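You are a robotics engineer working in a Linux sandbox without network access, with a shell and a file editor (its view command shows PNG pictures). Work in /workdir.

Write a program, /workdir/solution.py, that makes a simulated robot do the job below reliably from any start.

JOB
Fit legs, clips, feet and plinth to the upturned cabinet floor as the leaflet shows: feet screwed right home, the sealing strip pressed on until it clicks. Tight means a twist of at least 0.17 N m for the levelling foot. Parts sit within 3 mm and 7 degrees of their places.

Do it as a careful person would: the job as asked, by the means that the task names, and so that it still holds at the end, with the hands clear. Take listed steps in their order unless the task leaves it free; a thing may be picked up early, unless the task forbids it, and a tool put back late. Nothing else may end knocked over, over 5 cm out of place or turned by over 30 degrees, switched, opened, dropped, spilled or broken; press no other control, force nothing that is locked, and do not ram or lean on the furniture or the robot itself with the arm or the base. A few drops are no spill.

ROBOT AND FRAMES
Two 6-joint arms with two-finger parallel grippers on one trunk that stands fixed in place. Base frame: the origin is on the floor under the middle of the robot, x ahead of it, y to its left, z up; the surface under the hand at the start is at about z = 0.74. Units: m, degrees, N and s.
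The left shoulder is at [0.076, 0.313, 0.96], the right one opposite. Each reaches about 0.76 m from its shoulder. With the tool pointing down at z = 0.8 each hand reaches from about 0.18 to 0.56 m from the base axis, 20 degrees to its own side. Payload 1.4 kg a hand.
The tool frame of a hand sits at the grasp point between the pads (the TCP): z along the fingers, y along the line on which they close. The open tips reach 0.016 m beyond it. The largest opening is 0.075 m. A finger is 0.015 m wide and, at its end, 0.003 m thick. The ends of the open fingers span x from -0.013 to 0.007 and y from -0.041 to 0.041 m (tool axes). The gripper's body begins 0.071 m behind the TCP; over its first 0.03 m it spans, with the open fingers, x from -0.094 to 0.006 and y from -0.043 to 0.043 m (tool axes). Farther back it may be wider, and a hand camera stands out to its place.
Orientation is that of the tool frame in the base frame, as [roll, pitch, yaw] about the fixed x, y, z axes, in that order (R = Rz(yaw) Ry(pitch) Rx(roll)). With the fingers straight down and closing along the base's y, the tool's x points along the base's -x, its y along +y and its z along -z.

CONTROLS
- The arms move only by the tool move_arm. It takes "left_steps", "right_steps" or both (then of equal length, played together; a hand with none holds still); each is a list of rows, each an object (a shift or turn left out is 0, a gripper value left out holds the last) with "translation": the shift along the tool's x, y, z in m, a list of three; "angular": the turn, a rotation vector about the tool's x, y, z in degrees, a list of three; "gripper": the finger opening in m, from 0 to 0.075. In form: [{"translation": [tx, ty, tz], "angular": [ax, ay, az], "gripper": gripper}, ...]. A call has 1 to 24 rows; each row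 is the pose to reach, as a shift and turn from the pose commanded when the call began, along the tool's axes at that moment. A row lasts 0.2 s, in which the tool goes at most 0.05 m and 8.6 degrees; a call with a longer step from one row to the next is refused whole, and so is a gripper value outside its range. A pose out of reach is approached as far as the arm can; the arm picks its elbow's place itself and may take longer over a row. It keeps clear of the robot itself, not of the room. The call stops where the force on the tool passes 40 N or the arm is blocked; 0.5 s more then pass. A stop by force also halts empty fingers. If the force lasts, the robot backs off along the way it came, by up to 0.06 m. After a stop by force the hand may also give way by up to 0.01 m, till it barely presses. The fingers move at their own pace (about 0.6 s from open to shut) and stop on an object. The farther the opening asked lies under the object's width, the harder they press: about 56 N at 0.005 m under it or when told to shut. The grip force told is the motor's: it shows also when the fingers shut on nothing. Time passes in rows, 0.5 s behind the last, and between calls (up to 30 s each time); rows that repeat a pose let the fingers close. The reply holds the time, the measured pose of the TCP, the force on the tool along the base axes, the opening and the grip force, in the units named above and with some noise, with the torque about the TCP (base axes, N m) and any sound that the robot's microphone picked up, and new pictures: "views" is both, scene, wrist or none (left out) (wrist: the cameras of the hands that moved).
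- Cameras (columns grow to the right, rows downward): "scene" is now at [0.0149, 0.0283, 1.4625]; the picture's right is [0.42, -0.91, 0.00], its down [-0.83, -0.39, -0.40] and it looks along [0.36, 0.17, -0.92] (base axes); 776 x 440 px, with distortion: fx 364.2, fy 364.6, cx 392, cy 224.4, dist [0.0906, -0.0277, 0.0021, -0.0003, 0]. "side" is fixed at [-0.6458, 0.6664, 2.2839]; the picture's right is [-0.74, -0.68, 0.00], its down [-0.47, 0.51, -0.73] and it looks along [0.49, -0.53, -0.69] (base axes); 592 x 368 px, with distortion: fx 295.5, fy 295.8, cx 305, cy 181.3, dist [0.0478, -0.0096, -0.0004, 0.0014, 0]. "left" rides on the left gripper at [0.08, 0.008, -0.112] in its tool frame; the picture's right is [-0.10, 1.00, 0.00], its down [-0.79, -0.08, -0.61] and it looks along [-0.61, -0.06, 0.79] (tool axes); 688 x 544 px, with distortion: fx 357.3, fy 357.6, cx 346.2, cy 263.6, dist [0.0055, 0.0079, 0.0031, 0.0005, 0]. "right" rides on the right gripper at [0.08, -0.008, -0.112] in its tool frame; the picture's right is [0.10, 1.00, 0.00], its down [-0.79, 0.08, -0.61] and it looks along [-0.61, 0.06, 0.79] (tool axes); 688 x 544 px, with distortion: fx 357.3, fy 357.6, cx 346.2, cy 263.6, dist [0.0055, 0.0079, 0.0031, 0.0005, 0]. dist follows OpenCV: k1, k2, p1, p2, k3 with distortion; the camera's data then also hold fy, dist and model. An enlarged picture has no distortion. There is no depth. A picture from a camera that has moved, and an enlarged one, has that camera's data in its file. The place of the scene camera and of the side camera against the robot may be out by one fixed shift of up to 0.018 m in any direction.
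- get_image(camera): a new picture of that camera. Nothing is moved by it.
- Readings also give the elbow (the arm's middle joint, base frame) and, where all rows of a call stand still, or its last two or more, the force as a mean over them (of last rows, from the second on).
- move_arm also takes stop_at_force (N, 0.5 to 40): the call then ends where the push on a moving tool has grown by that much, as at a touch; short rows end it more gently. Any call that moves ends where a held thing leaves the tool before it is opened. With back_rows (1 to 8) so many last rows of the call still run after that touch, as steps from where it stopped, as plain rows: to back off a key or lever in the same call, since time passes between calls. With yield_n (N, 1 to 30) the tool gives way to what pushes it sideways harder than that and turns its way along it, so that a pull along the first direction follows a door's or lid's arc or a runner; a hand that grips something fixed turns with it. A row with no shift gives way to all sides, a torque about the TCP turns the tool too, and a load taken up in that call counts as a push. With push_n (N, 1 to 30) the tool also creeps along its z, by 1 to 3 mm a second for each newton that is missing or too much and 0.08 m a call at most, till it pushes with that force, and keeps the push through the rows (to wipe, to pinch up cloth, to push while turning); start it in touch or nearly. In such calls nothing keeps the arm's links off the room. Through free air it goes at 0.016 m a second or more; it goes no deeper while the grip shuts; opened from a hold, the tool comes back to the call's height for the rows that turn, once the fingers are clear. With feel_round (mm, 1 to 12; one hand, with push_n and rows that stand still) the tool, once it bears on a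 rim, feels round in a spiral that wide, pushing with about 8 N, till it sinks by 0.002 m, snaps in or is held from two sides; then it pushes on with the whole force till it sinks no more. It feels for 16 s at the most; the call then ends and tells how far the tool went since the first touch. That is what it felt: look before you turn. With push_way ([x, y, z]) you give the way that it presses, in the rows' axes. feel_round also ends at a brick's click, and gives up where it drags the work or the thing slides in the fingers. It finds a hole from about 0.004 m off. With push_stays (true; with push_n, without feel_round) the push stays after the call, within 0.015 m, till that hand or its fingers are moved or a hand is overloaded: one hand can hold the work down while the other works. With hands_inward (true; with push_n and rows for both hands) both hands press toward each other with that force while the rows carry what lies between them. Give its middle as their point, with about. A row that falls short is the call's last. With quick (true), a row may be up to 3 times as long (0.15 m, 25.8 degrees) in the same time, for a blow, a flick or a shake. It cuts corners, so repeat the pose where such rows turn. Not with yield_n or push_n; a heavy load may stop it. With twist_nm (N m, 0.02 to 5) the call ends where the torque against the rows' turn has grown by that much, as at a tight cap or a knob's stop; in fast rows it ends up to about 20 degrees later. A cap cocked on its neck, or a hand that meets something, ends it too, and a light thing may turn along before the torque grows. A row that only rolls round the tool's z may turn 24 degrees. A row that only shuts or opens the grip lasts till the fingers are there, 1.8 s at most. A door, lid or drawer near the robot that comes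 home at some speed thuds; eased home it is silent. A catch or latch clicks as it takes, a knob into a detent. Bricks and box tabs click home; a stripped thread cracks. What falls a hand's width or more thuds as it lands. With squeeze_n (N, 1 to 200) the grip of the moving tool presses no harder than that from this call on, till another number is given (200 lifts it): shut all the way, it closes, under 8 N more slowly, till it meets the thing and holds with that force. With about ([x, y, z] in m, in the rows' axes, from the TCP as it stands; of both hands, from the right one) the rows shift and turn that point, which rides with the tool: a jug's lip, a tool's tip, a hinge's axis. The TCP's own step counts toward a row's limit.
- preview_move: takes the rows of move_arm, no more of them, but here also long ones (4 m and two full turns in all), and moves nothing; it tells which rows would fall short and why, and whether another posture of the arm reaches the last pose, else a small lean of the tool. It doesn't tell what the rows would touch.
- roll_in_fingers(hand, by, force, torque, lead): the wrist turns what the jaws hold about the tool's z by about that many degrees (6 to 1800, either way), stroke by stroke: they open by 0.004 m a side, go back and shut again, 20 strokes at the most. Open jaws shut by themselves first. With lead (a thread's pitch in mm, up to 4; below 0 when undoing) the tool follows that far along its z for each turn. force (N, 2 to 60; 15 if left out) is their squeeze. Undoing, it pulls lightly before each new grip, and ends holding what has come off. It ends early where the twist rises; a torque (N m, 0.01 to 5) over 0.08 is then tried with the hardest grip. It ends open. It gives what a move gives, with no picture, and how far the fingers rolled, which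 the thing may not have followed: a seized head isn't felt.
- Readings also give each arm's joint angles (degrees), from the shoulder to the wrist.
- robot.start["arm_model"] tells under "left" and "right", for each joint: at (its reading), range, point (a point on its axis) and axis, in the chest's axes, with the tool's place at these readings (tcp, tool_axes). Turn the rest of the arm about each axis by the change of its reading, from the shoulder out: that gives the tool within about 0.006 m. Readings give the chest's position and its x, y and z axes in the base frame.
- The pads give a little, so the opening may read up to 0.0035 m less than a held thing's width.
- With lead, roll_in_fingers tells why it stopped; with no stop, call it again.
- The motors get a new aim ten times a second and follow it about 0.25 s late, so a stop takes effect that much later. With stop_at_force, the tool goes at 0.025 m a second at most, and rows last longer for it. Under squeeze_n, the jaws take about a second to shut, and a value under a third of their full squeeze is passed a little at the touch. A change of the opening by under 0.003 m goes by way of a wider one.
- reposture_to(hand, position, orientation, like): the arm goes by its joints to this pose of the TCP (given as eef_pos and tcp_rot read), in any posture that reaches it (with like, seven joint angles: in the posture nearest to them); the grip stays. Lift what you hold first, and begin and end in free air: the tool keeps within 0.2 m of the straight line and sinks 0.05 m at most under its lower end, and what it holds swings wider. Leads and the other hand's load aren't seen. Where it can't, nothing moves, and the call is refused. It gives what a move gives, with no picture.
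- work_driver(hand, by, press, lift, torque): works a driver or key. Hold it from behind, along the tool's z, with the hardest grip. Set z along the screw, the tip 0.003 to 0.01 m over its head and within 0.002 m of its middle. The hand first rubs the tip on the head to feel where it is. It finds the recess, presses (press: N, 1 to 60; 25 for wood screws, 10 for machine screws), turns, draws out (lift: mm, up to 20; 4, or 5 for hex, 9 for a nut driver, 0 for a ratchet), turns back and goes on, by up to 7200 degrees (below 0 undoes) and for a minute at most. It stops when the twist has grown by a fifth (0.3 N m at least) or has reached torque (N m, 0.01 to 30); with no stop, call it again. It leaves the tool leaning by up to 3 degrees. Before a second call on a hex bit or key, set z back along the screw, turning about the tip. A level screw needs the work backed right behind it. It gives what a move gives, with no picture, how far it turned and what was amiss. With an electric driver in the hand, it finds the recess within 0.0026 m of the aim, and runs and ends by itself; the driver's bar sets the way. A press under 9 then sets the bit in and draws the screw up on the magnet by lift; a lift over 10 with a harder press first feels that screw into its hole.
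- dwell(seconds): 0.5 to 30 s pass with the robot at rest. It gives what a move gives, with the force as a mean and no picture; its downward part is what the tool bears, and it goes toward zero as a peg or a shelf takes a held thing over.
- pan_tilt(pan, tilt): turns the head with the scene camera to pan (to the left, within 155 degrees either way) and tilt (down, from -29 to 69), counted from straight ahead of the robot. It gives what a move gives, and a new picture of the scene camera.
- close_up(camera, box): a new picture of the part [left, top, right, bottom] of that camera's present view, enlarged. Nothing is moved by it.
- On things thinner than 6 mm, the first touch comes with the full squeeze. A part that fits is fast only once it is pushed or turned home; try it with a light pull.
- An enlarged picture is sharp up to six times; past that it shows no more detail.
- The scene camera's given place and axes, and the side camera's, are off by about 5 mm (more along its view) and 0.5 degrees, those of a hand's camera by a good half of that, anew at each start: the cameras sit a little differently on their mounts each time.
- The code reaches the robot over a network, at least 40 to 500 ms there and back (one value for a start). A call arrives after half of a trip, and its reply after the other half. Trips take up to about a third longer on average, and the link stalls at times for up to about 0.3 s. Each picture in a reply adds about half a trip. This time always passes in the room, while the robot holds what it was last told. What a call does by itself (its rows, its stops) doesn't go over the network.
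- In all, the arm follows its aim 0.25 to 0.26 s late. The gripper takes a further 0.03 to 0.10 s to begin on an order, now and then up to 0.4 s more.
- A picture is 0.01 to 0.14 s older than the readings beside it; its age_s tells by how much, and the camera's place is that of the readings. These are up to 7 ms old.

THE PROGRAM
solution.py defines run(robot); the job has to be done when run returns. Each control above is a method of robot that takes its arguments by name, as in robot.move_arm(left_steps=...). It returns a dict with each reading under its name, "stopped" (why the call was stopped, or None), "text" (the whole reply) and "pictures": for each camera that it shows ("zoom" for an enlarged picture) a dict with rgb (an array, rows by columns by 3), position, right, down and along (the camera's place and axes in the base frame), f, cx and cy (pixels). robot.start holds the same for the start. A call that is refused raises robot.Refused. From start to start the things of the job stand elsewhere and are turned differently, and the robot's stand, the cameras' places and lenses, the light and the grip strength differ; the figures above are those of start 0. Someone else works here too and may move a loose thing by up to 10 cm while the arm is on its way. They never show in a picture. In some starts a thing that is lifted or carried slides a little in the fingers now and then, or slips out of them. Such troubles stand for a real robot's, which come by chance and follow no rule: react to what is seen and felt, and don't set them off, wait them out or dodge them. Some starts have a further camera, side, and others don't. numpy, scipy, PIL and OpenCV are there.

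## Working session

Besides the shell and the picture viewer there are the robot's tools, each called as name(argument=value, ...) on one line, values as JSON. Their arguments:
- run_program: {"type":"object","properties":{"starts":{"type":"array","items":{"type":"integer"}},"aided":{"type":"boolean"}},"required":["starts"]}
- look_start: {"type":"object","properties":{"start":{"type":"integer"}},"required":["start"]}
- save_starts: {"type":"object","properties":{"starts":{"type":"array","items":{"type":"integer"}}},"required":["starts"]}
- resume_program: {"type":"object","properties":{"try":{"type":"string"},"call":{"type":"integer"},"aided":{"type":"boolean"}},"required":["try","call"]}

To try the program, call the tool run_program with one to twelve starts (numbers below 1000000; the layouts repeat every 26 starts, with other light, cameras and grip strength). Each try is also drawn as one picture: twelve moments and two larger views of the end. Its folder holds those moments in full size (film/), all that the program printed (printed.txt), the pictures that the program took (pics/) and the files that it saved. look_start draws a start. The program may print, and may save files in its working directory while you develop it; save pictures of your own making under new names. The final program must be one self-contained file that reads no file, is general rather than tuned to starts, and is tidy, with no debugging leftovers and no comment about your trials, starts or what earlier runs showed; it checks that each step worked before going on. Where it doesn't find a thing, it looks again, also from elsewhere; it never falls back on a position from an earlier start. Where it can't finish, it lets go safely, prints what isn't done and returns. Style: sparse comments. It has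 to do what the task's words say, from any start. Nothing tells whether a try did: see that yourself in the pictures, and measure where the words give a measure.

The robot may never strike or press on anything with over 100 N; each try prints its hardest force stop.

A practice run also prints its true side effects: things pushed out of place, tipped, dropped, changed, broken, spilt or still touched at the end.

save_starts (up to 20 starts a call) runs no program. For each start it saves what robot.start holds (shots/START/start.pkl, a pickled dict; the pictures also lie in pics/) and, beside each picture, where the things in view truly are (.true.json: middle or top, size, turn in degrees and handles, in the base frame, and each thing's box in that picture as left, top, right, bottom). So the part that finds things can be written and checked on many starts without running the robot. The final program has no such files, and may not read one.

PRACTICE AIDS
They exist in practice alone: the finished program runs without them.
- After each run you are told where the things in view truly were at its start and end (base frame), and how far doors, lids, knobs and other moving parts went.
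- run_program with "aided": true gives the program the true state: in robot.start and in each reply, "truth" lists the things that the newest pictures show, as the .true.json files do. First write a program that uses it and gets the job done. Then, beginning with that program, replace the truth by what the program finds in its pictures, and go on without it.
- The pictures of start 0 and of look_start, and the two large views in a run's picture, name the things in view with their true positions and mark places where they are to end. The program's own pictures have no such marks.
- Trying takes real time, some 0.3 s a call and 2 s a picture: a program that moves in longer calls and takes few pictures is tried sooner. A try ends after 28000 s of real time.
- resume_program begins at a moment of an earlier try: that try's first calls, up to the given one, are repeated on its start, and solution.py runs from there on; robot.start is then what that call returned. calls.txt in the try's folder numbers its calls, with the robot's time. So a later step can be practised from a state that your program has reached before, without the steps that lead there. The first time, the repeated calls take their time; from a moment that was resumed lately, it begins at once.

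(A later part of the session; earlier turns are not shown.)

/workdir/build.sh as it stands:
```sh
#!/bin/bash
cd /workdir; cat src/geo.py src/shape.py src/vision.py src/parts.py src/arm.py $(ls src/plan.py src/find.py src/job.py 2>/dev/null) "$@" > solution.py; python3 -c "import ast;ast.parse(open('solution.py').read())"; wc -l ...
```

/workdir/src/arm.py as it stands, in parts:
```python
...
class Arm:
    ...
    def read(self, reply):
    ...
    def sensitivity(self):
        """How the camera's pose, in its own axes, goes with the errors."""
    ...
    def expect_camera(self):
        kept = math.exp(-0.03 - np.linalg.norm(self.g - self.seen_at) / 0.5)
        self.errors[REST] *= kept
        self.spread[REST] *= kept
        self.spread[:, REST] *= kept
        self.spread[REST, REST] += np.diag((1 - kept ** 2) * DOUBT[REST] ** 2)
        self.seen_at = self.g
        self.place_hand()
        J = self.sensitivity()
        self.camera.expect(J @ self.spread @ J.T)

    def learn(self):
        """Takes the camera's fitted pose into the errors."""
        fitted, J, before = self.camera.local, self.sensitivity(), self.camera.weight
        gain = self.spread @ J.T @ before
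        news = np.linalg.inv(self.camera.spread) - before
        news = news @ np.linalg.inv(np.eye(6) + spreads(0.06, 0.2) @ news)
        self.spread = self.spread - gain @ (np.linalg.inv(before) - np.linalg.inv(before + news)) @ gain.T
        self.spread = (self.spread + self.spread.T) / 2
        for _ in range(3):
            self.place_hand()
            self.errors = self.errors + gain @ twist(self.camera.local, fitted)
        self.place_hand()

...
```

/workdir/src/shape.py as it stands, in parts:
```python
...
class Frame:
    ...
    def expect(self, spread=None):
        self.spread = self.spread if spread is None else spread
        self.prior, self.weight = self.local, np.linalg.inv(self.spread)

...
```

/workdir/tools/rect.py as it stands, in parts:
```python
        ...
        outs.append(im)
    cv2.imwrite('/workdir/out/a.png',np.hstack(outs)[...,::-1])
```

run_program(starts=[6,22], aided=true)

```text
start 6: the program ran to its end; ended at 196 s after 124 calls; force stops 0; side effects: pl leg4 is still touched; picture: runs/010_start6/film.png
truly, at the start (base frame, m): cabinet floor middle [0.446, 0.241, 0.759], turned -89.0 degrees; cabinet leg middle [0.602, 0.477, 0.787], turned 179.0 degrees; plinth clip middle [0.304, 0.522, 0.762], turned -48.0 degrees; cabinet leg middle [0.503, -0.033, 0.8], turned -107.0 degrees; plinth clip middle [0.289, -0.085, 0.762], turned -174.0 degrees; cabinet leg middle [0.396, 0.447, 0.799], turned 44.0 degrees; cabinet leg middle [0.442, -0.005, 0.801], turned -87.0 degrees; plinth middle [0.47, 0.746, 0.754], turned 173.0 degrees; levelling foot middle [0.518, 0.582, 0.767], turned 120.0 degrees; levelling foot middle [0.405, -0.071, 0.767], turned -2.0 degrees; levelling foot middle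 [0.398, 0.536, 0.767], turned -128.0 degrees; levelling foot middle [0.377, 0.021, 0.767], turned 21.0 degrees; sealing strip middle [0.413, -0.209, 0.759], turned -175.0 degrees; parts board middle [0.427, -0.091, 0.755], turned -87.0 degrees; parts board middle [0.426, 0.542, 0.756], turned -91.0 degrees
truly, at the end (base frame, m): cabinet floor middle [0.447, 0.24, 0.759], turned -89.0 degrees; cabinet leg middle [0.602, 0.477, 0.787], turned 179.0 degrees; plinth clip middle [0.304, 0.522, 0.762], turned -48.0 degrees; cabinet leg middle [0.504, -0.035, 0.8], turned -107.0 degrees; plinth clip middle [0.359, 0.344, 0.792], turned -90.0 degrees; cabinet leg middle [0.364, 0.344, 0.808], turned 1.0 degrees; cabinet leg middle [0.369, 0.133, 0.808], turned -89.0 degrees; plinth middle [0.47, 0.746, 0.754], turned 173.0 degrees; levelling foot middle [0.518, 0.582, 0.767], turned 120.0 degrees; levelling foot middle [0.405, -0.071, 0.767], turned -2.0 degrees; levelling foot middle [0.398, 0.536, 0.767], turned -128.0 degrees; levelling foot middle [0.377, 0.021, 0.767], turned 21.0 degrees; sealing strip middle [0.413, -0.209, 0.759], turned -175.0 degrees; parts board middle [0.427, -0.091, 0.755], turned -87.0 degrees; leaflet middle [0.723, 0.141, 0.873], turned -90.0 degrees; parts board middle [0.426, 0.542, 0.756], turned -91.0 degrees
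] floor [0. 0. 0.]
   part sup 0.05 83 [-0.02 -0.53  0.23 -0.19 -0.69  0.34] sd [1.24 1.03 0.98 0.47 1.39 0.78]
  at [-0.2   0.3  -0.33 -0.06  0.14 -0.23] [-1.1  0.2  1. ]
  width 0.0 force 40.8 [-0.6  0.2 -0.3]
  lifted 0.0 [-0.3  0.9 -1.1] None
 look held sd 2.6 sup 0.13 140 cam [-0.01  0.01 -0.26 -1.02  0.25 -1.03] floor [-0.01  0.01  0.03]
   part sup 0.00 5 [-0.34 -0.08  0.03  0.51 -0.82 -0.66] sd [0.8  0.98 1.39 0.69 1.81 0.46]
  held rel [-0.77 -0.29 -0.12  2.82 -4.83 91.03]
   settle [ 1.6  -1.54 -0.22]
   settle [ 1.54 -1.08  1.66]
   settle [-1.16  0.39  0.77]
   settle [-2.34  0.58 -0.86]
 look near sd 1.6 sup 0.19 134 cam [ 0.04 -0.06  0.23 -0.01 -0.09  0.2 ] floor [ 0.01 -0.   -0.06]
   part sup 0.00 11 [-0.12 -0.04  0.    0.04 -0.01  0.11] sd [0.67 0.82 1.41 0.71 1.59 0.39]
   settle [ 1.61 -1.7   2.71]
   settle [-0.87 -0.32  0.2 ]
   settle [-0.31  0.87  0.06]
   settle [-0.53  0.32 -0.03]
   66 [-0.26  0.34 -0.08 -1.18 -0.79 64.95] F [-1.2  0.3  0.1] M [-0.01  0.02  0.02] w 0.0 []
   56 [ 0.1   0.07 -0.05 -0.33 -0.42 57.81] F [-0.8 -0.1  0. ] M [-0.02  0.04  0.  ] w 0.0 []
   40 [ 0.16 -0.17 -0.31  0.85 -0.78 41.49] F [ 1.  -0.5  0.6] M [0.02 0.   0.03] w 0.0 []
   28 [ 0.11 -0.2  -0.36  1.26 -1.56 29.8 ] F [-0.3 -0.5  1.2] M [-0.01  0.   -0.01] w 0.0 []
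   22 [ 0.21 -0.26 -0.43  1.35 -0.73 24.01] F [-0.1 -0.4  0.4] M [-0.03 -0.03  0.02] w 0.0 []
   16 [ 0.2  -0.26 -0.43  1.97 -1.03 18.66] F [ 0.1 -0.2  1.9] M [0.01 0.01 0.  ] w 0.0 []
   10 [ 0.1  -0.18 -0.56  1.98 -1.95 11.97] F [0.  0.3 0.8] M [-0.02  0.01  0.04] w 0.0 []
   4 [ 0.43 -0.29 -0.45  1.38 -0.31  6.82] F [ 0.1 -0.1  0.5] M [0.01 0.03 0.04] w 0.0 []
   1 [ 0.43 -0.28 -0.45  1.56  0.1   4.  ] F [0.2 0.3 1. ] M [-0.01  0.05  0.01] w 0.0 []
   -1 [ 0.42 -0.29 -0.35  1.7  -0.23  3.21] F [-0.1  0.1  1.2] M [-0.02  0.    0.02] w 0.0 []
   -3 [ 0.32 -0.21 -0.37  1.64  0.06  0.28] F [-0.1 -0.4  0.1] M [0.03 0.   0.  ] w 0.0 []
   -5 [ 0.42 -0.22 -0.37  1.91  0.38 -1.65] F [-0.6  0.8  1.7] M [ 0.   -0.03  0.02] w 0.0 []
   -7 [ 0.42 -0.22 -0.47  2.61  0.33 -4.  ] F [-0.3  0.1  0.9] M [ 0.03 -0.04  0.03] w 0.0 []
 look after sd 1.6 sup 0.15 143 cam [-0.    0.04  0.02  0.24  0.12 -0.1 ] floor [-0.01  0.03  0.01]
   part sup 0.00 74 [ 0.3  -0.38  0.37 -1.11 -0.26 -0.68] sd [1.67 1.76 0.85 0.66 1.71 1.22]
  final [ 0.72 -0.6  -0.1   1.5   0.09 -4.69]
  truth [('cabinet floor', array([ 1.,  1., 19.]), -89.0, 0), ('plinth clip', array([-105.,  -85.,   52.]), -90.0, 0)]
SAVED clips call 124

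start 22: the program crashed; ended at 100 s after 68 calls; force stops 0; side effects: none; picture: runs/010_start22/film.png
truly, at the start (base frame, m): cabinet floor middle [0.475, 0.194, 0.759], turned 171.0 degrees; cabinet leg middle [0.617, 0.43, 0.799], turned 142.0 degrees; plinth clip middle [0.314, 0.403, 0.762], turned -1.0 degrees; cabinet leg middle [0.59, -0.065, 0.801], turned -90.0 degrees; plinth clip middle [0.38, -0.106, 0.762], turned 0.0 degrees; cabinet leg middle [0.455, 0.533, 0.799], turned -127.0 degrees; cabinet leg middle [0.495, -0.065, 0.801], turned -90.0 degrees; plinth middle [0.455, 0.588, 0.802], turned 179.0 degrees; levelling foot middle [0.522, 0.423, 0.767], turned 143.0 degrees; levelling foot middle [0.294, -0.015, 0.761], turned 49.0 degrees; levelling foot middle [0.495, 0.655, 0.755], turned -134.0 degrees; levelling foot middle [0.676, -0.104, 0.755], turned 119.0 degrees; sealing strip middle [0.4, -0.25, 0.759], turned -149.0 degrees; parts board middle [0.475, -0.15, 0.755], turned -90.0 degrees; parts board middle [0.454, 0.506, 0.756], turned -91.0 degrees
truly, at the end (base frame, m): cabinet floor middle [0.475, 0.194, 0.759], turned 171.0 degrees; cabinet leg middle [0.617, 0.43, 0.799], turned 142.0 degrees; plinth clip middle [0.314, 0.403, 0.762], turned -1.0 degrees; cabinet leg middle [0.59, -0.065, 0.801], turned -90.0 degrees; plinth clip middle [0.379, -0.109, 0.762], turned -1.0 degrees; cabinet leg middle [0.654, 0.24, 0.786], turned 168.0 degrees; cabinet leg middle [0.428, -0.054, 0.772], turned 180.0 degrees; plinth middle [0.455, 0.588, 0.802], turned 179.0 degrees; levelling foot middle [0.522, 0.423, 0.767], turned 143.0 degrees; levelling foot middle [0.294, -0.015, 0.761], turned 49.0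 degrees; levelling foot middle [0.676, -0.104, 0.755], turned 119.0 degrees; sealing strip middle [0.4, -0.25, 0.759], turned -149.0 degrees; parts board middle [0.454, 0.506, 0.756], turned -91.0 degrees; parts board middle [0.475, -0.15, 0.755], turned -90.0 degrees; leaflet middle [0.771, 0.191, 0.873], turned -88.0 degrees
eld rel [-1.11 -1.32 -0.04  3.52 -3.13 29.83]
   settle [-3.52 -1.29  5.31]
   settle [-0.69 -0.3   6.37]
   settle [ 2.07 -0.66  7.07]
   settle [ 3.44 -0.    7.32]
 look near sd 1.3 sup 0.18 176 cam [ 0.09 -0.04 -0.   -0.15  0.07 -0.34] floor [-0.   -0.02 -0.12]
   part sup 0.06 52 [-0.31  0.19 -0.25  0.11  0.17 -0.11] sd [0.88 0.86 1.07 0.76 0.7  0.81]
   settle [ 2.27 -0.97  5.68]
   settle [ 2.07 -0.97  5.67]
   settle [ 2.75 -0.08  6.67]
   settle [ 2.75 -0.08  6.67]
   15 [-0.47 -0.5   0.62 -2.17 -0.21  8.6 ] F [-0.4  0.5  0.6] M [-0.04  0.04  0.02] w 0.0 []
   12 [-0.46 -0.61  0.56 -1.02  0.08  5.94] F [0.3 0.6 0.7] M [0.03 0.03 0.03] w 0.0 []
   8 [-0.46 -0.69  0.65  0.07  1.    2.57] F [0.  0.4 0.6] M [0.01 0.   0.  ] w 0.0 []
   4 [-0.46 -0.54  0.51 -1.13  0.24 -0.37] F [ 0.6 -0.1  0.5] M [-0.01  0.01 -0.02] w 0.0 []
   1 [-0.46 -0.52  0.52 -0.87  0.21 -4.71] F [-0.4 -0.7  0.6] M [ 0.03  0.05 -0.02] w 0.0 []
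   -1 [-0.46 -0.51  0.52 -0.46  0.31 -6.56] F [-0.2  0.7  0.6] M [-0.01  0.02 -0.01] w 0.0 []
   -3 [-0.46 -0.5   0.42 -0.95  0.36 -8.41] F [-0.8  1.4  0.3] M [ 0.    0.01 -0.01] w 0.0 []
   -5 [-0.45 -0.49  0.42 -0.99  0.07 -9.88] F [-0.7  0.9  0.7] M [ 0.    0.03 -0.01] w 0.0 []
   -7 [ -0.45  -0.53   0.47  -2.35   0.4  -12.72] F [-0.5 -0.1 -0.1] M [ 0.03  0.01 -0.04] w 0.0 []
   -9 [ -0.44  -0.52   0.47  -2.51   0.23 -14.79] F [0.3 0.  0.7] M [-0.01  0.01 -0.03] w 0.0 []
 look after sd 1.6 sup 0.36 177 cam [-0.29  0.28 -0.1   0.07  0.16  0.45] floor [-0.02  0.01  0.09]
   part sup 0.07 43 [ 1.25  0.58 -0.69 -0.09 -0.13 -0.77] sd [0.85 0.68 0.77 0.57 0.35 1.29]
  final [  0.81   0.06  -0.22  -2.59   0.09 -15.57]
  truth [('cabinet floor', array([-1.,  0., 19.]), 171.0, 0), ('cabinet leg', array([-104., -255.,   59.]), 142.0, 0), ('cabinet leg', array([  7., 253.,  32.]), 180.0, 102)]
SAVED legs call 68
Traceback (most recent call last):
  File "solution.py", line 1200, in run
    arm, p, goal = fetch(b, CLIP, [b.floor.pose @ at(x, y, LEG_SEAT + CLIP_SEAT)])
                   ~~~~~^^^^^^^^^^^^^^^^^^^^^^^^^^^^^^^^^^^^^^^^^^^^^^^^^^^^^^^^^^
  File "solution.py", line 1186, in fetch
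    (c, h, i, k), p = min(opts, key=lambda o: o[0][0]); arm = b.arms[h]
    ^^^^^^^^^^^^
ValueError: not enough values to unpack (expected 4, got 1)
```

```bash
cd /workdir && head -75 runs/010_start6/printed.txt | cut -c1-170; cat > tools/dj.py <<'E'
import sys,glob,cv2,numpy as np
run=sys.argv[1]; fs=[f for k in sys.argv[2].split(',') for f in sorted(glob.glob(f'/workdir/runs/{run}/d{int(k):03d}*'))]
w=int(sys.argv[3]) if len(sys.argv)>3 else 560; cols=int(sys.argv[4]) if len(sys.argv)>4 else 3
ims=[]
for f in fs:
    i=cv2.imread(f); i=cv2.resize(i,(w,int(i.shape[0]*w/i.shape[1])),interpolation=cv2.INTER_AREA); cv2.putText(i,f.split('/')[-1][1:-4],(4,16),0,.55,(0,255,255),2); ims.append(i)
h=max(i.shape[0] for i in ims); S=np.zeros((h*((len(ims)+cols-1)//cols),w*min(cols,len(ims)),3),np.uint8)
for k,i in enumerate(ims): S[(k//cols)*h:(k//cols)*h+i.shape[0],(k%cols)*w:(k%cols)*w+w]=i
cv2.imwrite('/workdir/out/a.png',S)
E
python3 tools/dj.py 010_start6 1,2,3,4,5,6,7,8,9
```

```text
 look cal sd 26.6 sup 0.83 267 cam [-0.56  1.12 -3.38 -1.07 -5.02  1.22] floor [ 0.   -0.01  0.  ]
skip
skip
 look cal sd 26.5 sup 0.91 245 cam [-2.76  1.36 -0.79  0.44 -3.78  2.08] floor [-0.02  0.03  0.02]
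 look cal sd 5.8 sup 0.96 262 cam [ 0.35  0.05  0.11  2.46 -2.23 -1.03] floor [0.03 0.07 0.01]
 look cal sd 3.7 sup 0.91 241 cam [ 0.41 -0.03  0.03 -0.87 -0.04 -0.67] floor [0.02 0.08 0.05]
FETCH cabinet leg 1.6078622939876666 left grasp [[ 0.25 -0.07 -0.97]
 [-0.    0.    0.07]]
 look pre sd 2.5 sup 0.84 139 cam [-0.16  0.01 -0.09  0.6  -0.28 -0.69] floor [-0.    0.01 -0.01]
   part sup 0.79 80 [-0.01 -0.75 -0.01  1.27  0.4  -1.35] sd [0.17 0.3  0.45 0.3  0.16 0.65]
  at [ 0.16  0.25 -0.42  0.61  0.65  0.22] [-0.1  0.1  0.8]
  width 26.0 force 58.6 [0.  0.4 4.8]
  lifted 0.026 [ 0.2 -0.1 -1.8] None
 look held sd 2.0 sup 0.88 268 cam [ 0.09 -0.04  0.06 -0.27  0.19 -0.27] floor [-0.01 -0.03 -0.02]
   part sup 0.97 36 [-0.11  0.43  0.01  0.15 -1.03 -2.88] sd [0.22 0.33 0.42 0.33 0.15 0.41]
  held rel [ 0.17  0.73  0.05  0.36  0.03 31.97]
   settle [ 0.79 -0.86  0.01]
   settle [ 0.49 -0.96  0.01]
   settle [ 0.57  0.05 -0.08]
 look near sd 1.1 sup 0.88 272 cam [-0.02  0.05 -0.06  0.31  0.01 -0.06] floor [ 0.01  0.05 -0.04]
   part sup 1.00 37 [ 0.05  0.06  0.06  0.04  0.02 -0.17] sd [0.17 0.26 0.34 0.26 0.13 0.32]
   settle [ 0.86 -0.18  0.51]
   settle [ 0.45 -0.05  0.4 ]
   15 [ 0.27  0.1  -0.17  0.2   0.78 14.98] F [ 0.6 -0.8 -0.2] M [0.01 0.05 0.03] w 25.8 []
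   12 [ 0.24  0.01 -0.27  1.    0.26 13.03] F [ 0.2  1.1 -0.7] M [ 0.04 -0.01  0.03] w 25.8 []
   8 [ 0.21 -0.09 -0.27  1.02 -0.15  9.29] F [-0.8  0.1  0.1] M [0.04 0.01 0.01] w 25.8 []
   4 [ 0.21 -0.09 -0.17  0.87  0.37  4.97] F [ 0.4 -1.2 -0.1] M [0.   0.02 0.04] w 25.8 []
   1 [ 0.21 -0.09 -0.27  0.78  0.1   1.72] F [ 0.   0.1 -0.7] M [-0.01  0.03  0.02] w 25.8 []
   -1 [ 0.24  0.   -0.17  1.2   0.84 -0.54] F [-0.6  0.3  2.3] M [-0.04  0.    0.  ] w 25.8 []
   -3 [ 0.24  0.   -0.27  1.08  0.15 -0.94] F [-1.4  0.6 10. ] M [-0.16 -0.06 -0.04] w 25.8 []
   -5 [ 0.24  0.   -0.37  1.07 -0.14 -1.33] F [-1.4  0.8 14.9] M [-0.23 -0.1  -0.01] w 25.8 []
   -7 [ 0.21 -0.09 -0.27  0.99 -0.18 -1.82] F [-2.4  1.3 20.3] M [-0.28 -0.09 -0.06] w 25.8 []
   -9 [ 0.12 -0.07 -0.3   0.77 -0.29 -2.59] F [-3.3  1.5 27.6] M [-0.42  0.02 -0.01] w 25.8 []
 look after sd 1.4 sup 0.89 280 cam [-0.07 -0.06  0.01 -0.24  0.59 -0.13] floor [-0.   -0.07  0.01]
   part sup 0.95 38 [-0.12 -0.09  0.06  1.32 -0.25  0.06] sd [0.23 0.36 0.59 0.47 0.25 0.69]
  final [ 0.   -0.16 -0.23  2.08 -0.55 -2.53]
  truth [('cabinet floor', array([-0., -0., 19.]), -89.0, 0), ('cabinet leg', array([-105.,  -79.,   68.]), 1.0, 0)]
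FETCH cabinet leg 1.6917170905093242 right grasp [[-0.35  0.35 -0.87]
 [ 0.   -0.    0.07]]
 look pre sd 3.5 sup 0.87 284 cam [-0.26  0.07  0.01 -1.16  1.54 -1.71] floor [-0.01 -0.02  0.  ]
   part sup 0.92 64 [ 1.03  0.89  0.17 -1.27  0.85 -1.21] sd [0.28 0.26 0.46 0.3  0.24 0.57]
  at [-0.06  0.    0.13 -0.43  0.42 -0.55] [-0.2 -0.5 -0.3]
  width 25.8 force 58.4 [-0.2  0.1  4.2]
  lifted 0.0258 [ 0.4 -0.6 -0.6] None
 look held sd 2.2 sup 0.88 259 cam [ 0.04  0.12 -0.09  0.16 -0.74 -0.15] floor [ 0.02 -0.12 -0.07]
   part sup 0.98 43 [-0.28 -0.54  0.21 -0.15  0.42 -0.32] sd [0.39 0.4  0.5  0.26 0.22 0.33]
  held rel [-0.58 -0.71  0.42 -0.77 -2.02 33.87]
   settle [ 1.3  -0.25  1.07]
   settle [ 1.19 -0.5   0.98]
   settle [ 0.29 -0.01  0.86]
 look near sd 1.1 sup 0.85 257 cam [ 0.03  0.03 -0.03  0.32 -0.06  0.22] floor [ 0.01 -0.06  0.  ]
   part sup 1.00 38 [ 0.03  0.03 -0.03  0.29 -0.28 -0.1 ] sd [0.31 0.32 0.37 0.21 0.19 0.26]
   settle [0.73 1.25 0.45]
   settle [-0.44 -0.47 -0.71]
   settle [-1.24  0.03 -0.53]
   settle [0.04 1.1  1.25]
   15 [-0.06 -0.02 -0.16 -0.48  0.48 17.31] F [ 0.  -0.3 -0.1] M [-0.01  0.02  0.02] w 25.8 []
   12 [-0.06 -0.02 -0.16 -0.91  0.51 14.2 ] F [-0.1 -0.4  0. ] M [-0.07  0.01 -0.01] w 25.8 []
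   8 [ 0.28  0.5  -0.25 -2.52  1.64 11.29] F [-0.2 -0.6 -0.4] M [0.   0.01 0.03] w 25.8 []
   4 [ 0.21  0.44 -0.25 -2.86  1.19  7.58] F [0.1 0.6 0.2] M [0.01 0.03 0.02] w 25.8 []
   1 [ 0.23  0.57 -0.39 -2.43  1.14  4.1 ] F [-0.6  1.8  0.7] M [0.02 0.   0.03] w 25.8 []
   -1 [ 0.19  0.62 -0.34 -1.91  1.21  1.57] F [-0.1  0.4  1.2] M [ 0.02  0.   -0.03] w 25.8 []
   -3 [ 0.12  0.56 -0.45 -1.98  1.15 -0.84] F [0.5 0.5 0.8] M [-0.07  0.03  0.02] w 25.8 []
   -5 [ 0.18  0.63 -0.44 -2.26  1.42 -1.89] F [0.  1.3 0.6] M [0.02 0.01 0.  ] w 25.8 []
   -7 [ 0.18  0.63 -0.44 -2.04  1.72 -2.78] F [-1.3 -2.   3.2] M [-0.06  0.03  0.02] w 25.8 []
   -9 [ 0.23  0.57 -0.49 -1.84  2.29 -3.28] F [-2.2 -2.2  6.8] M [-0.2   0.02 -0.03] w 25.8 []
 look after sd 1.6 sup 0.91 274 cam [-0.05 -0.11  0.03 -0.72  0.77 -0.03] floor [ 0.01  0.01 -0.05]
   part sup 0.90 61 [ 0.41  0.14  0.09 -0.18 -0.03  0.98] sd [0.29 0.3  0.53 0.35 0.29 0.46]
  final [ 0.65  0.71 -0.41 -2.01  2.25 -2.29]
  truth [('cabinet floor', array([ 0.,  1., 19.]), -89.0, 0), ('cabinet leg', array([-104.,  -79.,   68.]), 1.0, 0), ('cabinet leg', array([106., -79.,  68.]), -89.0, 0)]
SAVED legs call 64
FETCH plinth clip 8.566749584125562 left grasp [[ 0.    0.5  -0.87]
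 [-0.   -0.    0.02]]
 look pre sd 3.2 sup 0.05 21 cam [-0.08  0.11  0.13  0.59  0.91  0.88] floor [0. 0. 0.]
   part sup 0.53 86 [-0.25 -1.34 -2.35 -1.18 -2.54 -3.37] sd [0.51 0.82 0.55 0.3  1.13 0.86]
```

View /workdir/out/a.png

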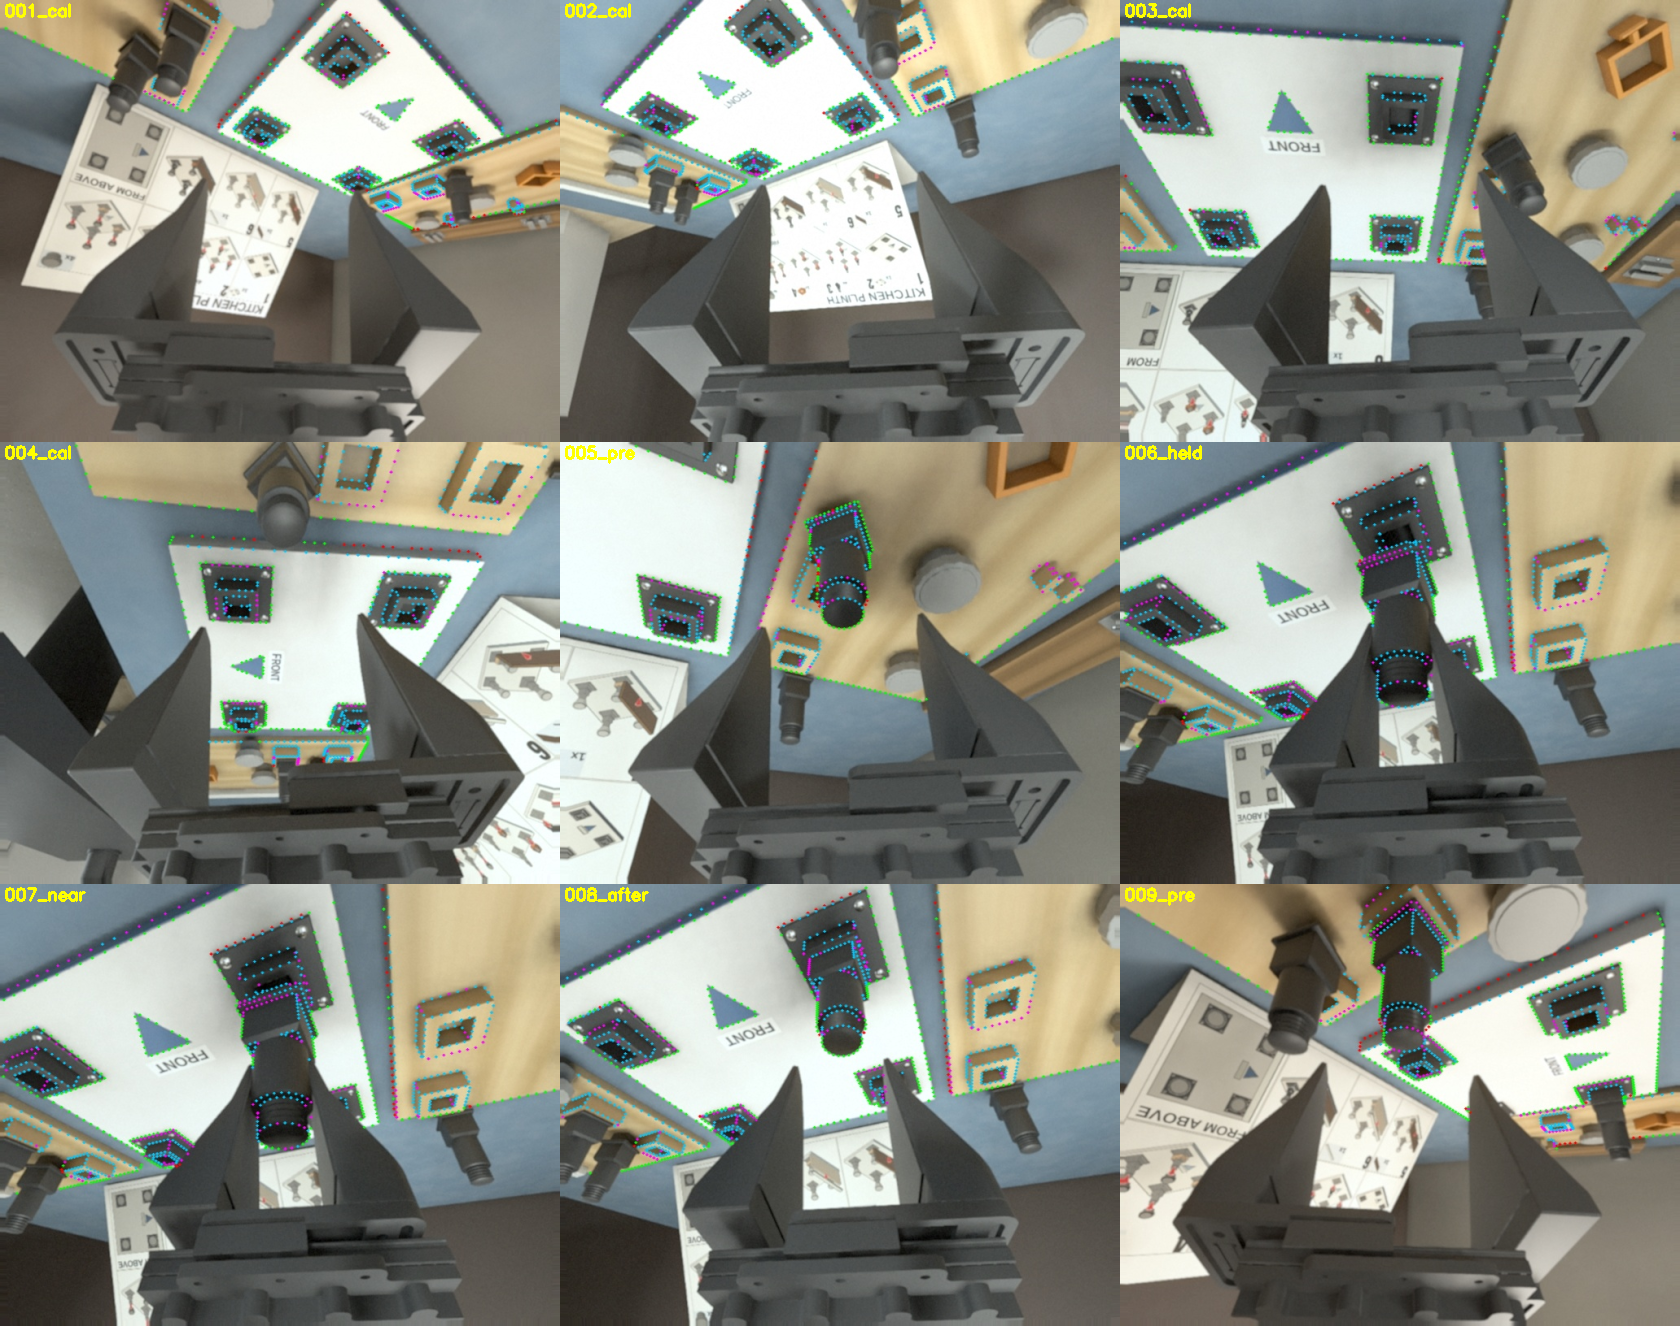

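```bash
cd /workdir && sed -n '73,112p' runs/010_start6/printed.txt | cut -c1-150; grep -E "look|FETCH" runs/010_start22/printed.txt | head -9| cut -c1-150; python3 tools/dj.py 010_start6 13,14,15,17 480 4; cp out/a.png out/b.png;  python3 tools/dj.py 010_start22 1,2,3,4 480 4; python3 -c "
import cv2,numpy as np
cv2.imwrite('/workdir/out/a.png',np.vstack([cv2.imread('/workdir/out/b.png'),cv2.imread('/workdir/out/a.png')]))"
```

```text
 [-0.   -0.    0.02]]
 look pre sd 3.2 sup 0.05 21 cam [-0.08  0.11  0.13  0.59  0.91  0.88] floor [0. 0. 0.]
   part sup 0.53 86 [-0.25 -1.34 -2.35 -1.18 -2.54 -3.37] sd [0.51 0.82 0.55 0.3  1.13 0.86]
  at [-0.15 -0.    0.14 -1.19  0.15 -1.54] [-0.1  0.1  0.3]
  width 39.1 force 58.5 [-1.1  1.3  6.6]
  lifted 0.0391 [-0.9 -0.1 -0.6] None
 look held sd 1.8 sup 0.89 215 cam [ 0.12  0.3  -0.14 -1.34  2.8  -3.27] floor [ 0.04  0.28 -0.28]
   part sup 0.00 66 [ 0.63  0.08  0.08 -0.3   0.23 -0.87] sd [2.11 0.93 1.14 0.47 1.88 1.12]
  held rel [ 0.4   1.28  0.79 -1.06 10.61 66.16]
   settle [ 0.16 -0.82  0.05]
   settle [ 0.52 -0.71  0.09]
   settle [ 0.39 -2.02  0.3 ]
   settle [-0.24 -0.49 -0.75]
 look near sd 1.9 sup 0.91 233 cam [-0.07 -0.22 -0.15 -0.74 -0.79  3.92] floor [-0.02 -0.17  0.1 ]
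   part sup 0.04 49 [-0.51 -0.03 -0.37 -0.18 -0.52  0.38] sd [0.7  0.84 0.71 0.42 1.55 0.81]
   settle [1.72 3.92 0.99]
   settle [0.64 2.58 0.76]
   settle [0.44 1.13 0.39]
   settle [0.22 0.57 0.17]
   66 [-0.09  0.08  0.39 -0.84  2.21 68.01] F [ 0.2 -0.4  1.8] M [ 0.    0.04 -0.01] w 39.1 []
   56 [ 1.32  0.15  0.48 -1.85  7.98 61.25] F [-2.9 -0.5  8.5] M [-0.04 -0.07 -0.02] w 39.1 []
   40 [ 1.09 -0.18  0.87 -4.14  6.62 44.72] F [-4.6 -1.2 14.6] M [-0.22  0.12 -0.04] w 39.1 []
   28 [ 2.69 -0.53  0.6  -2.72 13.32 39.52] F [-7.7 -0.2 27.2] M [-0.46  0.27 -0.02] w 39.0 []
 look after sd 1.1 sup 0.94 247 cam [-0.01 -0.08 -0.01 -0.05 -0.41  0.44] floor [ 0.   -0.19 -0.1 ]
   part sup 0.05 111 [-0.44 -0.52  0.15 -1.59 -0.5  -1.06] sd [1.34 1.7  1.07 0.49 1.43 1.26]
  final [ 2.26 -1.06  0.74 -4.3  12.85 38.42]
  truth [('cabinet floor', array([ 0.,  1., 19.]), -89.0, 0), ('plinth clip', array([-105.,  -85.,   52.]), -90.0, 0)]
FETCH plinth clip 8.366324980787805 left grasp [[ 0.    0.77 -0.64]
 [-0.   -0.01  0.02]]
 look pre sd 2.4 sup 0.03 95 cam [ 0.05  0.01  0.04  0.05 -0.42 -0.25] floor [0. 0. 0.]
   part sup 0.05 83 [-0.02 -0.53  0.23 -0.19 -0.69  0.34] sd [1.24 1.03 0.98 0.47 1.39 0.78]
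  at [-0.2   0.3  -0.33 -0.06  0.14 -0.23] [-1.1  0.2  1. ]
  width 0.0 force 40.8 [-0.6  0.2 -0.3]
  lifted 0.0 [-0.3  0.9 -1.1] None
 look held sd 2.6 sup 0.13 140 cam [-0.01  0.01 -0.26 -1.02  0.25 -1.03] floor [-0.01  0.01  0.03]
   part sup 0.00 5 [-0.34 -0.08  0.03  0.51 -0.82 -0.66] sd [0.8  0.98 1.39 0.69 1.81 0.46]
  held rel [-0.77 -0.29 -0.12  2.82 -4.83 91.03]
   settle [ 1.6  -1.54 -0.22]
   settle [ 1.54 -1.08  1.66]
   settle [-1.16  0.39  0.77]
 look cal sd 26.6 sup 0.90 276 cam [-2.66 -0.92 -1.34 11.2  -2.01 -0.18] floor [ 0.03  0.01 -0.01]
 look cal sd 4.7 sup 0.92 231 cam [-0.26 -0.23  0.02  1.82 -1.91 -2.58] floor [ 0.03  0.03 -0.06]
 look cal sd 26.5 sup 0.96 246 cam [ 0.49  1.53  0.71  1.14  0.68 -0.23] floor [ 0.02 -0.03  0.01]
 look cal sd 5.3 sup 0.97 230 cam [-0.29 -0.11  0.23 -0.24 -1.66 -3.09] floor [0.02 0.07 0.18]
 look cal sd 11.7 sup 0.86 237 cam [-2.37  2.81  1.91  9.76 -0.03  6.96] floor [-0.   -0.05 -0.09]
FETCH cabinet leg 1.7059353506067931 left grasp [[-0.5   0.   -0.87]
 look pre sd 3.1 sup 0.00 28 cam [-0.    0.01  0.02  0.2   0.04  0.02] floor [0. 0. 0.]
 look held sd 1.6 sup 0.53 81 cam [ 1.53 -1.83 -0.24  7.08  2.21  5.48] floor [-0.1   0.54 -0.18]
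 look near sd 4.0 sup 0.17 75 cam [-0.48  0.3   0.11 -2.41 -1.23 -1.41] floor [ 0.01 -0.04 -0.03]
```

View /workdir/out/a.png

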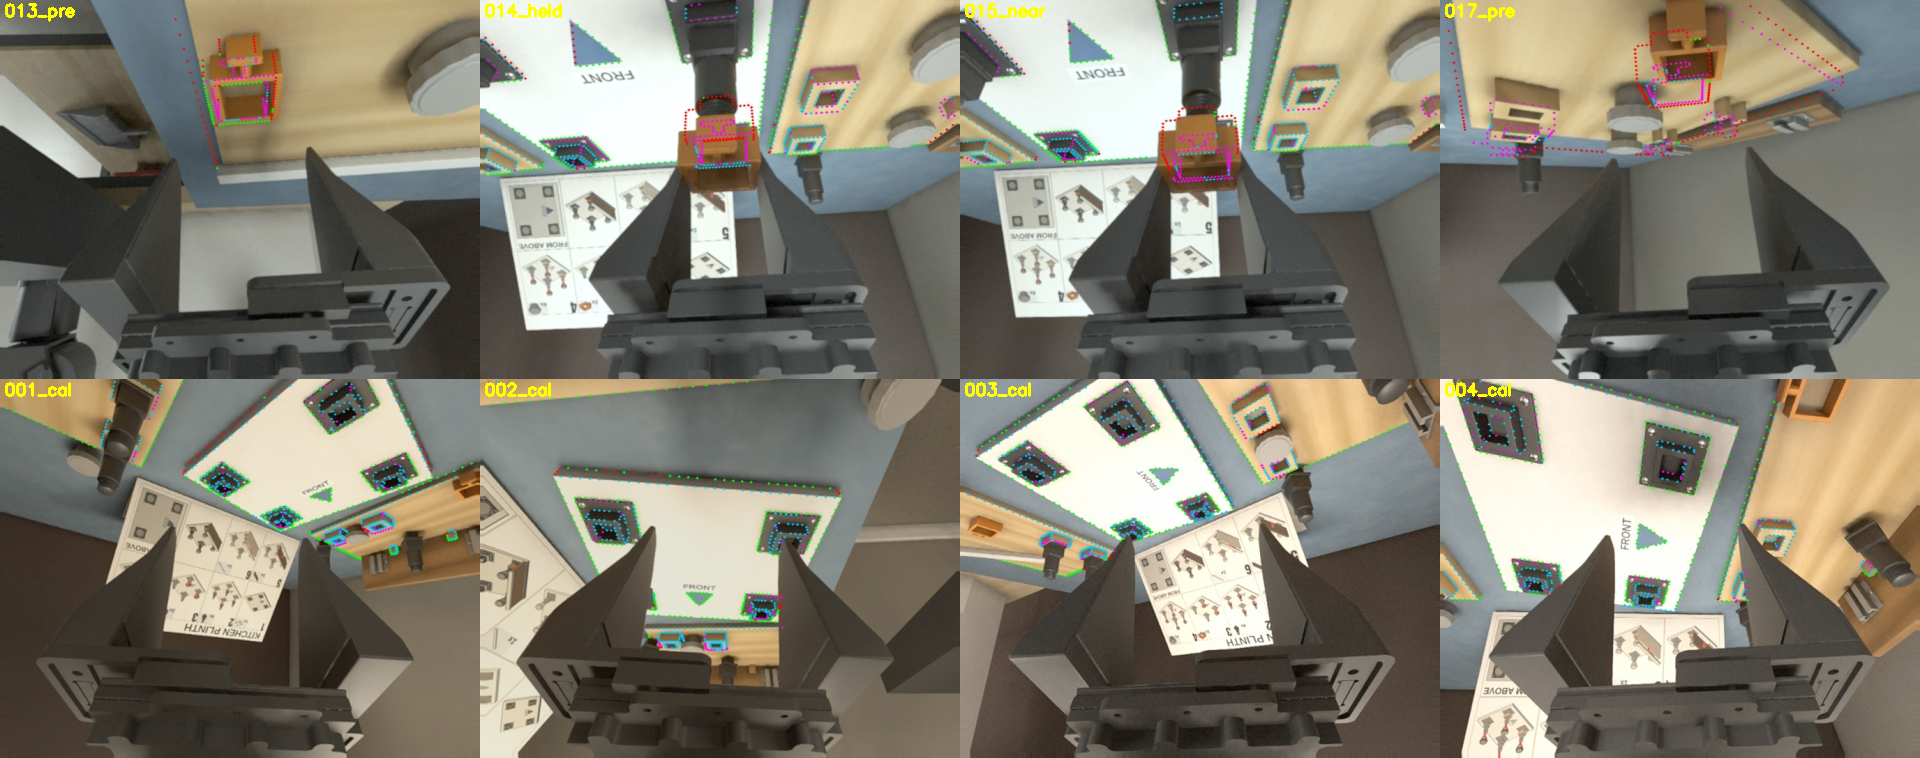

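```bash
cd /workdir && python3 - <<'E'
s=open('src/arm.py').read()
s=s.replace('''        J = self.sensitivity()
        self.camera.expect(J @ self.spread @ J.T)''','''        J = self.sensitivity()
        self.camera.expect(J @ self.spread @ J.T)
        self.gain = self.spread @ J.T @ self.camera.weight''')
s=s.replace('''        fitted, J, before = self.camera.local, self.sensitivity(), self.camera.weight
        gain = self.spread @ J.T @ before
''','''        fitted, gain, before = self.camera.local, self.gain, self.camera.weight
''')
open('src/arm.py','w').write(s)
E
python3 exp/ek1.py 010_start6 010_start22 | cut -c5-150
```

```text
start6 r sup 0.87 268 chi   2.4 [-0.33  1.08 -3.27 -0.44 -4.08  0.34] g [55. 18. 85. 49. 12. 22.] 0.17
start6 l sup 0.90 241 chi   2.5 [-2.61  1.5  -1.06 -0.15 -4.66  1.45] g [ 36.  -2. 107.  61.  27.  62.] 0.16
start6 l sup 0.96 260 chi   4.9 [-0.04 -0.39  0.26  2.58 -1.67 -1.29] g [  7.  11. 108.  58.  -2.  -1.] 0.12
start6 l sup 0.90 239 chi   4.0 [ 0.59  0.08  0.06 -1.48  0.83 -0.6 ] g [15. 21. 99. 62.  8. 97.] 0.12
start6 l sup 0.83 138 chi   3.8 [-0.24 -0.25  0.05  0.22  0.15 -0.82] g [ 22.  21. 105.  40.  -4.  -4.] 0.07
start6 l sup 0.82 271 chi   9.4 [ 0.42  0.23 -0.02  0.7  -0.32  0.6 ] g [  7.  11. 120.  36.   3.  22.] 0.11
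start6 l sup 0.83 273 chi   5.9 [-0.11  0.09 -0.05  0.52  0.22 -0.17] g [  7.  11. 122.  34.   3.  23.] 0.12
start6 l sup 0.88 275 chi   3.0 [-0.13  0.03  0.05 -0.31  0.39  0.57] g [  7.   8. 117.  41.   3.  23.] 0.10
start6 r sup 0.83 282 chi   3.1 [-0.23 -0.21 -0.09 -2.11  1.34 -2.85] g [36. 32. 89. 29. -7. -8.] 0.14
start6 r sup 0.73 259 chi   6.6 [-0.18  0.37 -0.19 -0.61  0.82 -0.08] g [55. 44. 71. 35.  3. 11.] 0.12
start6 r sup 0.73 251 chi   2.2 [-0.01  0.06 -0.04  0.21  0.66  0.36] g [55. 44. 74. 31.  3. 11.] 0.12
start6 r sup 0.85 259 chi   6.3 [ 0.14  0.18 -0.04  0.97 -1.03  0.69] g [54. 42. 70. 36.  3. 12.] 0.11
start6 l sup 1.00  21 chi   0.4 [-0.03  0.03 -0.15 -1.32  0.22  0.01] g [-58.  33. 101.  19.  12.  25.] 0.05
start6 l sup 0.75 280 chi   2.5 [-0.14 -0.01 -0.02  0.44  0.92  0.37] g [  9.  -5. 133.  24.   2.   8.] 0.10
start6 l sup 0.78 288 chi  10.6 [-0.02  0.27  0.07  0.55 -0.38 -0.51] g [  9.  -8. 132.  28.   4.   9.] 0.10
start6 l sup 0.94 267 chi   2.4 [ 0.03 -0.09 -0.08 -0.23  0.02  0.12] g [  9.  -7. 131.  25.   3.   8.] 0.09
start6 l sup 0.72  87 chi   2.2 [ 0.22 -0.06 -0.02  1.28  0.28 -0.38] g [ 40.  -1. 157. -26.  -2.   0.] 0.06
start6 l sup 0.71 169 chi   1.8 [-0.1   0.02  0.08 -1.3   0.03 -0.07] g [-37.  -6. 142.   4. -29. -25.] 0.10
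start6 l sup 0.74 168 chi   5.7 [-0.04  0.24 -0.02 -0.35 -0.24  0.59] g [-37.  -5. 143.  -0. -29. -24.] 0.10
start6 l sup 0.70 180 chi  16.7 [ 0.17 -0.08 -0.07  2.19  0.58  0.36] g [-37.  -1. 147.  -9. -29. -24.] 0.10
 lean [ 0.13 -0.9 ] place [-2.91  3.55 -0.95] zero [ 0.5   0.29  0.31 -1.02  2.14 -1.53] give [0.   0.03 0.02 0.31 0.34 0.1 ] seat [ 0.79 -0.58  2
t lean [-0.6  -0.51] place [-2.65  2.01 -0.3 ] zero [ 0.2   0.22  0.22 -0.68  0.61 -2.82] give [0.   0.03 0.06 0.49 0.43 0.1 ] seat [ 0.1  -0.26 -
start22 r sup 0.89 277 chi   2.6 [-2.66 -0.8  -1.21 10.99 -1.69 -0.54] g [47. 14. 90. 47.  8. 15.] 0.17
start22 r sup 0.91 227 chi   1.8 [-0.1  -0.26 -0.16  1.74 -1.62 -1.48] g [ 41.  59.  34.  80.  -8. -38.] 0.13
start22 l sup 0.95 251 chi   0.8 [ 0.56  1.76  0.61  1.18  0.67 -1.  ] g [ 24.  -4. 109.  56.  24.  51.] 0.15
start22 l sup 0.99 232 chi   7.9 [-0.44 -0.55  0.2   0.82 -2.49 -2.5 ] g [ -0.  16. 101.  58.   0.  -9.] 0.12
start22 l sup 1.00 232 chi   5.1 [0.58 0.02 0.18 0.71 3.31 1.06] g [ 7. 24. 94. 61. 14. 88.] 0.12
start22 l sup 0.89  27 chi   2.6 [-0.43 -0.24 -0.06 -1.88  1.73  1.19] g [ 28.  29.  95.  29. -11. -21.] 0.05
start22 l sup 0.87  90 chi   4.0 [-0.3   0.11  0.22  0.65 -2.72 -0.37] g [-4. 45. 71. 35.  4.  6.] 0.08
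start22 l sup 0.86  87 chi  20.7 [-0.17  0.14  0.16  2.11 -0.67  0.21] g [-4. 43. 80. 23.  5.  4.] 0.08
start22 l sup 0.81  52 chi  19.0 [-0.12 -0.22 -0.05 -1.58 -1.02 -2.03] g [-4. 41. 72. 31.  6.  4.] 0.06
start22 l sup 1.00  52 chi  11.7 [ 0.4  -0.19 -0.05 -4.06 -1.62 -3.22] g [-39.  49.  58.  40.   6.   3.] 0.05
start22 l sup 0.90 197 chi   6.8 [ 0.3  -0.43  0.02  0.59  0.1   0.63] g [ -7.   5. 131.  20. -17. -39.] 0.09
start22 l sup 0.91 205 chi  10.2 [ 0.07  0.09 -0.13  1.33  0.34  0.69] g [ -7.   7. 133.  18. -19. -39.] 0.09
start22 l sup 0.91 195 chi   2.1 [-0.03  0.02 -0.05 -0.11 -0.78 -0.27] g [ -6.   3. 131.  22. -19. -39.] 0.09
start22 l sup 0.91 196 chi   3.2 [-0.02 -0.06 -0.03  0.49  0.41  0.03] g [ -7.   4. 130.  23. -19. -39.] 0.10
 lean [-0.2 -0.4] place [-3.79 -1.43  1.64] zero [-0.31  0.2   0.14 -1.49 -1.53 -0.81] give [0.   0.01 0.06 0.35 0.47 0.1 ] seat [ 2.18 -0.4   2.0
t lean [-0.42 -0.45] place [-11.32   2.01  -3.75] zero [ 0.28 -0.15 -0.61 -1.42  1.41 -0.11] give [0.   0.01 0.03 0.47 0.41 0.1 ] seat [ 1.31 -0.3
```

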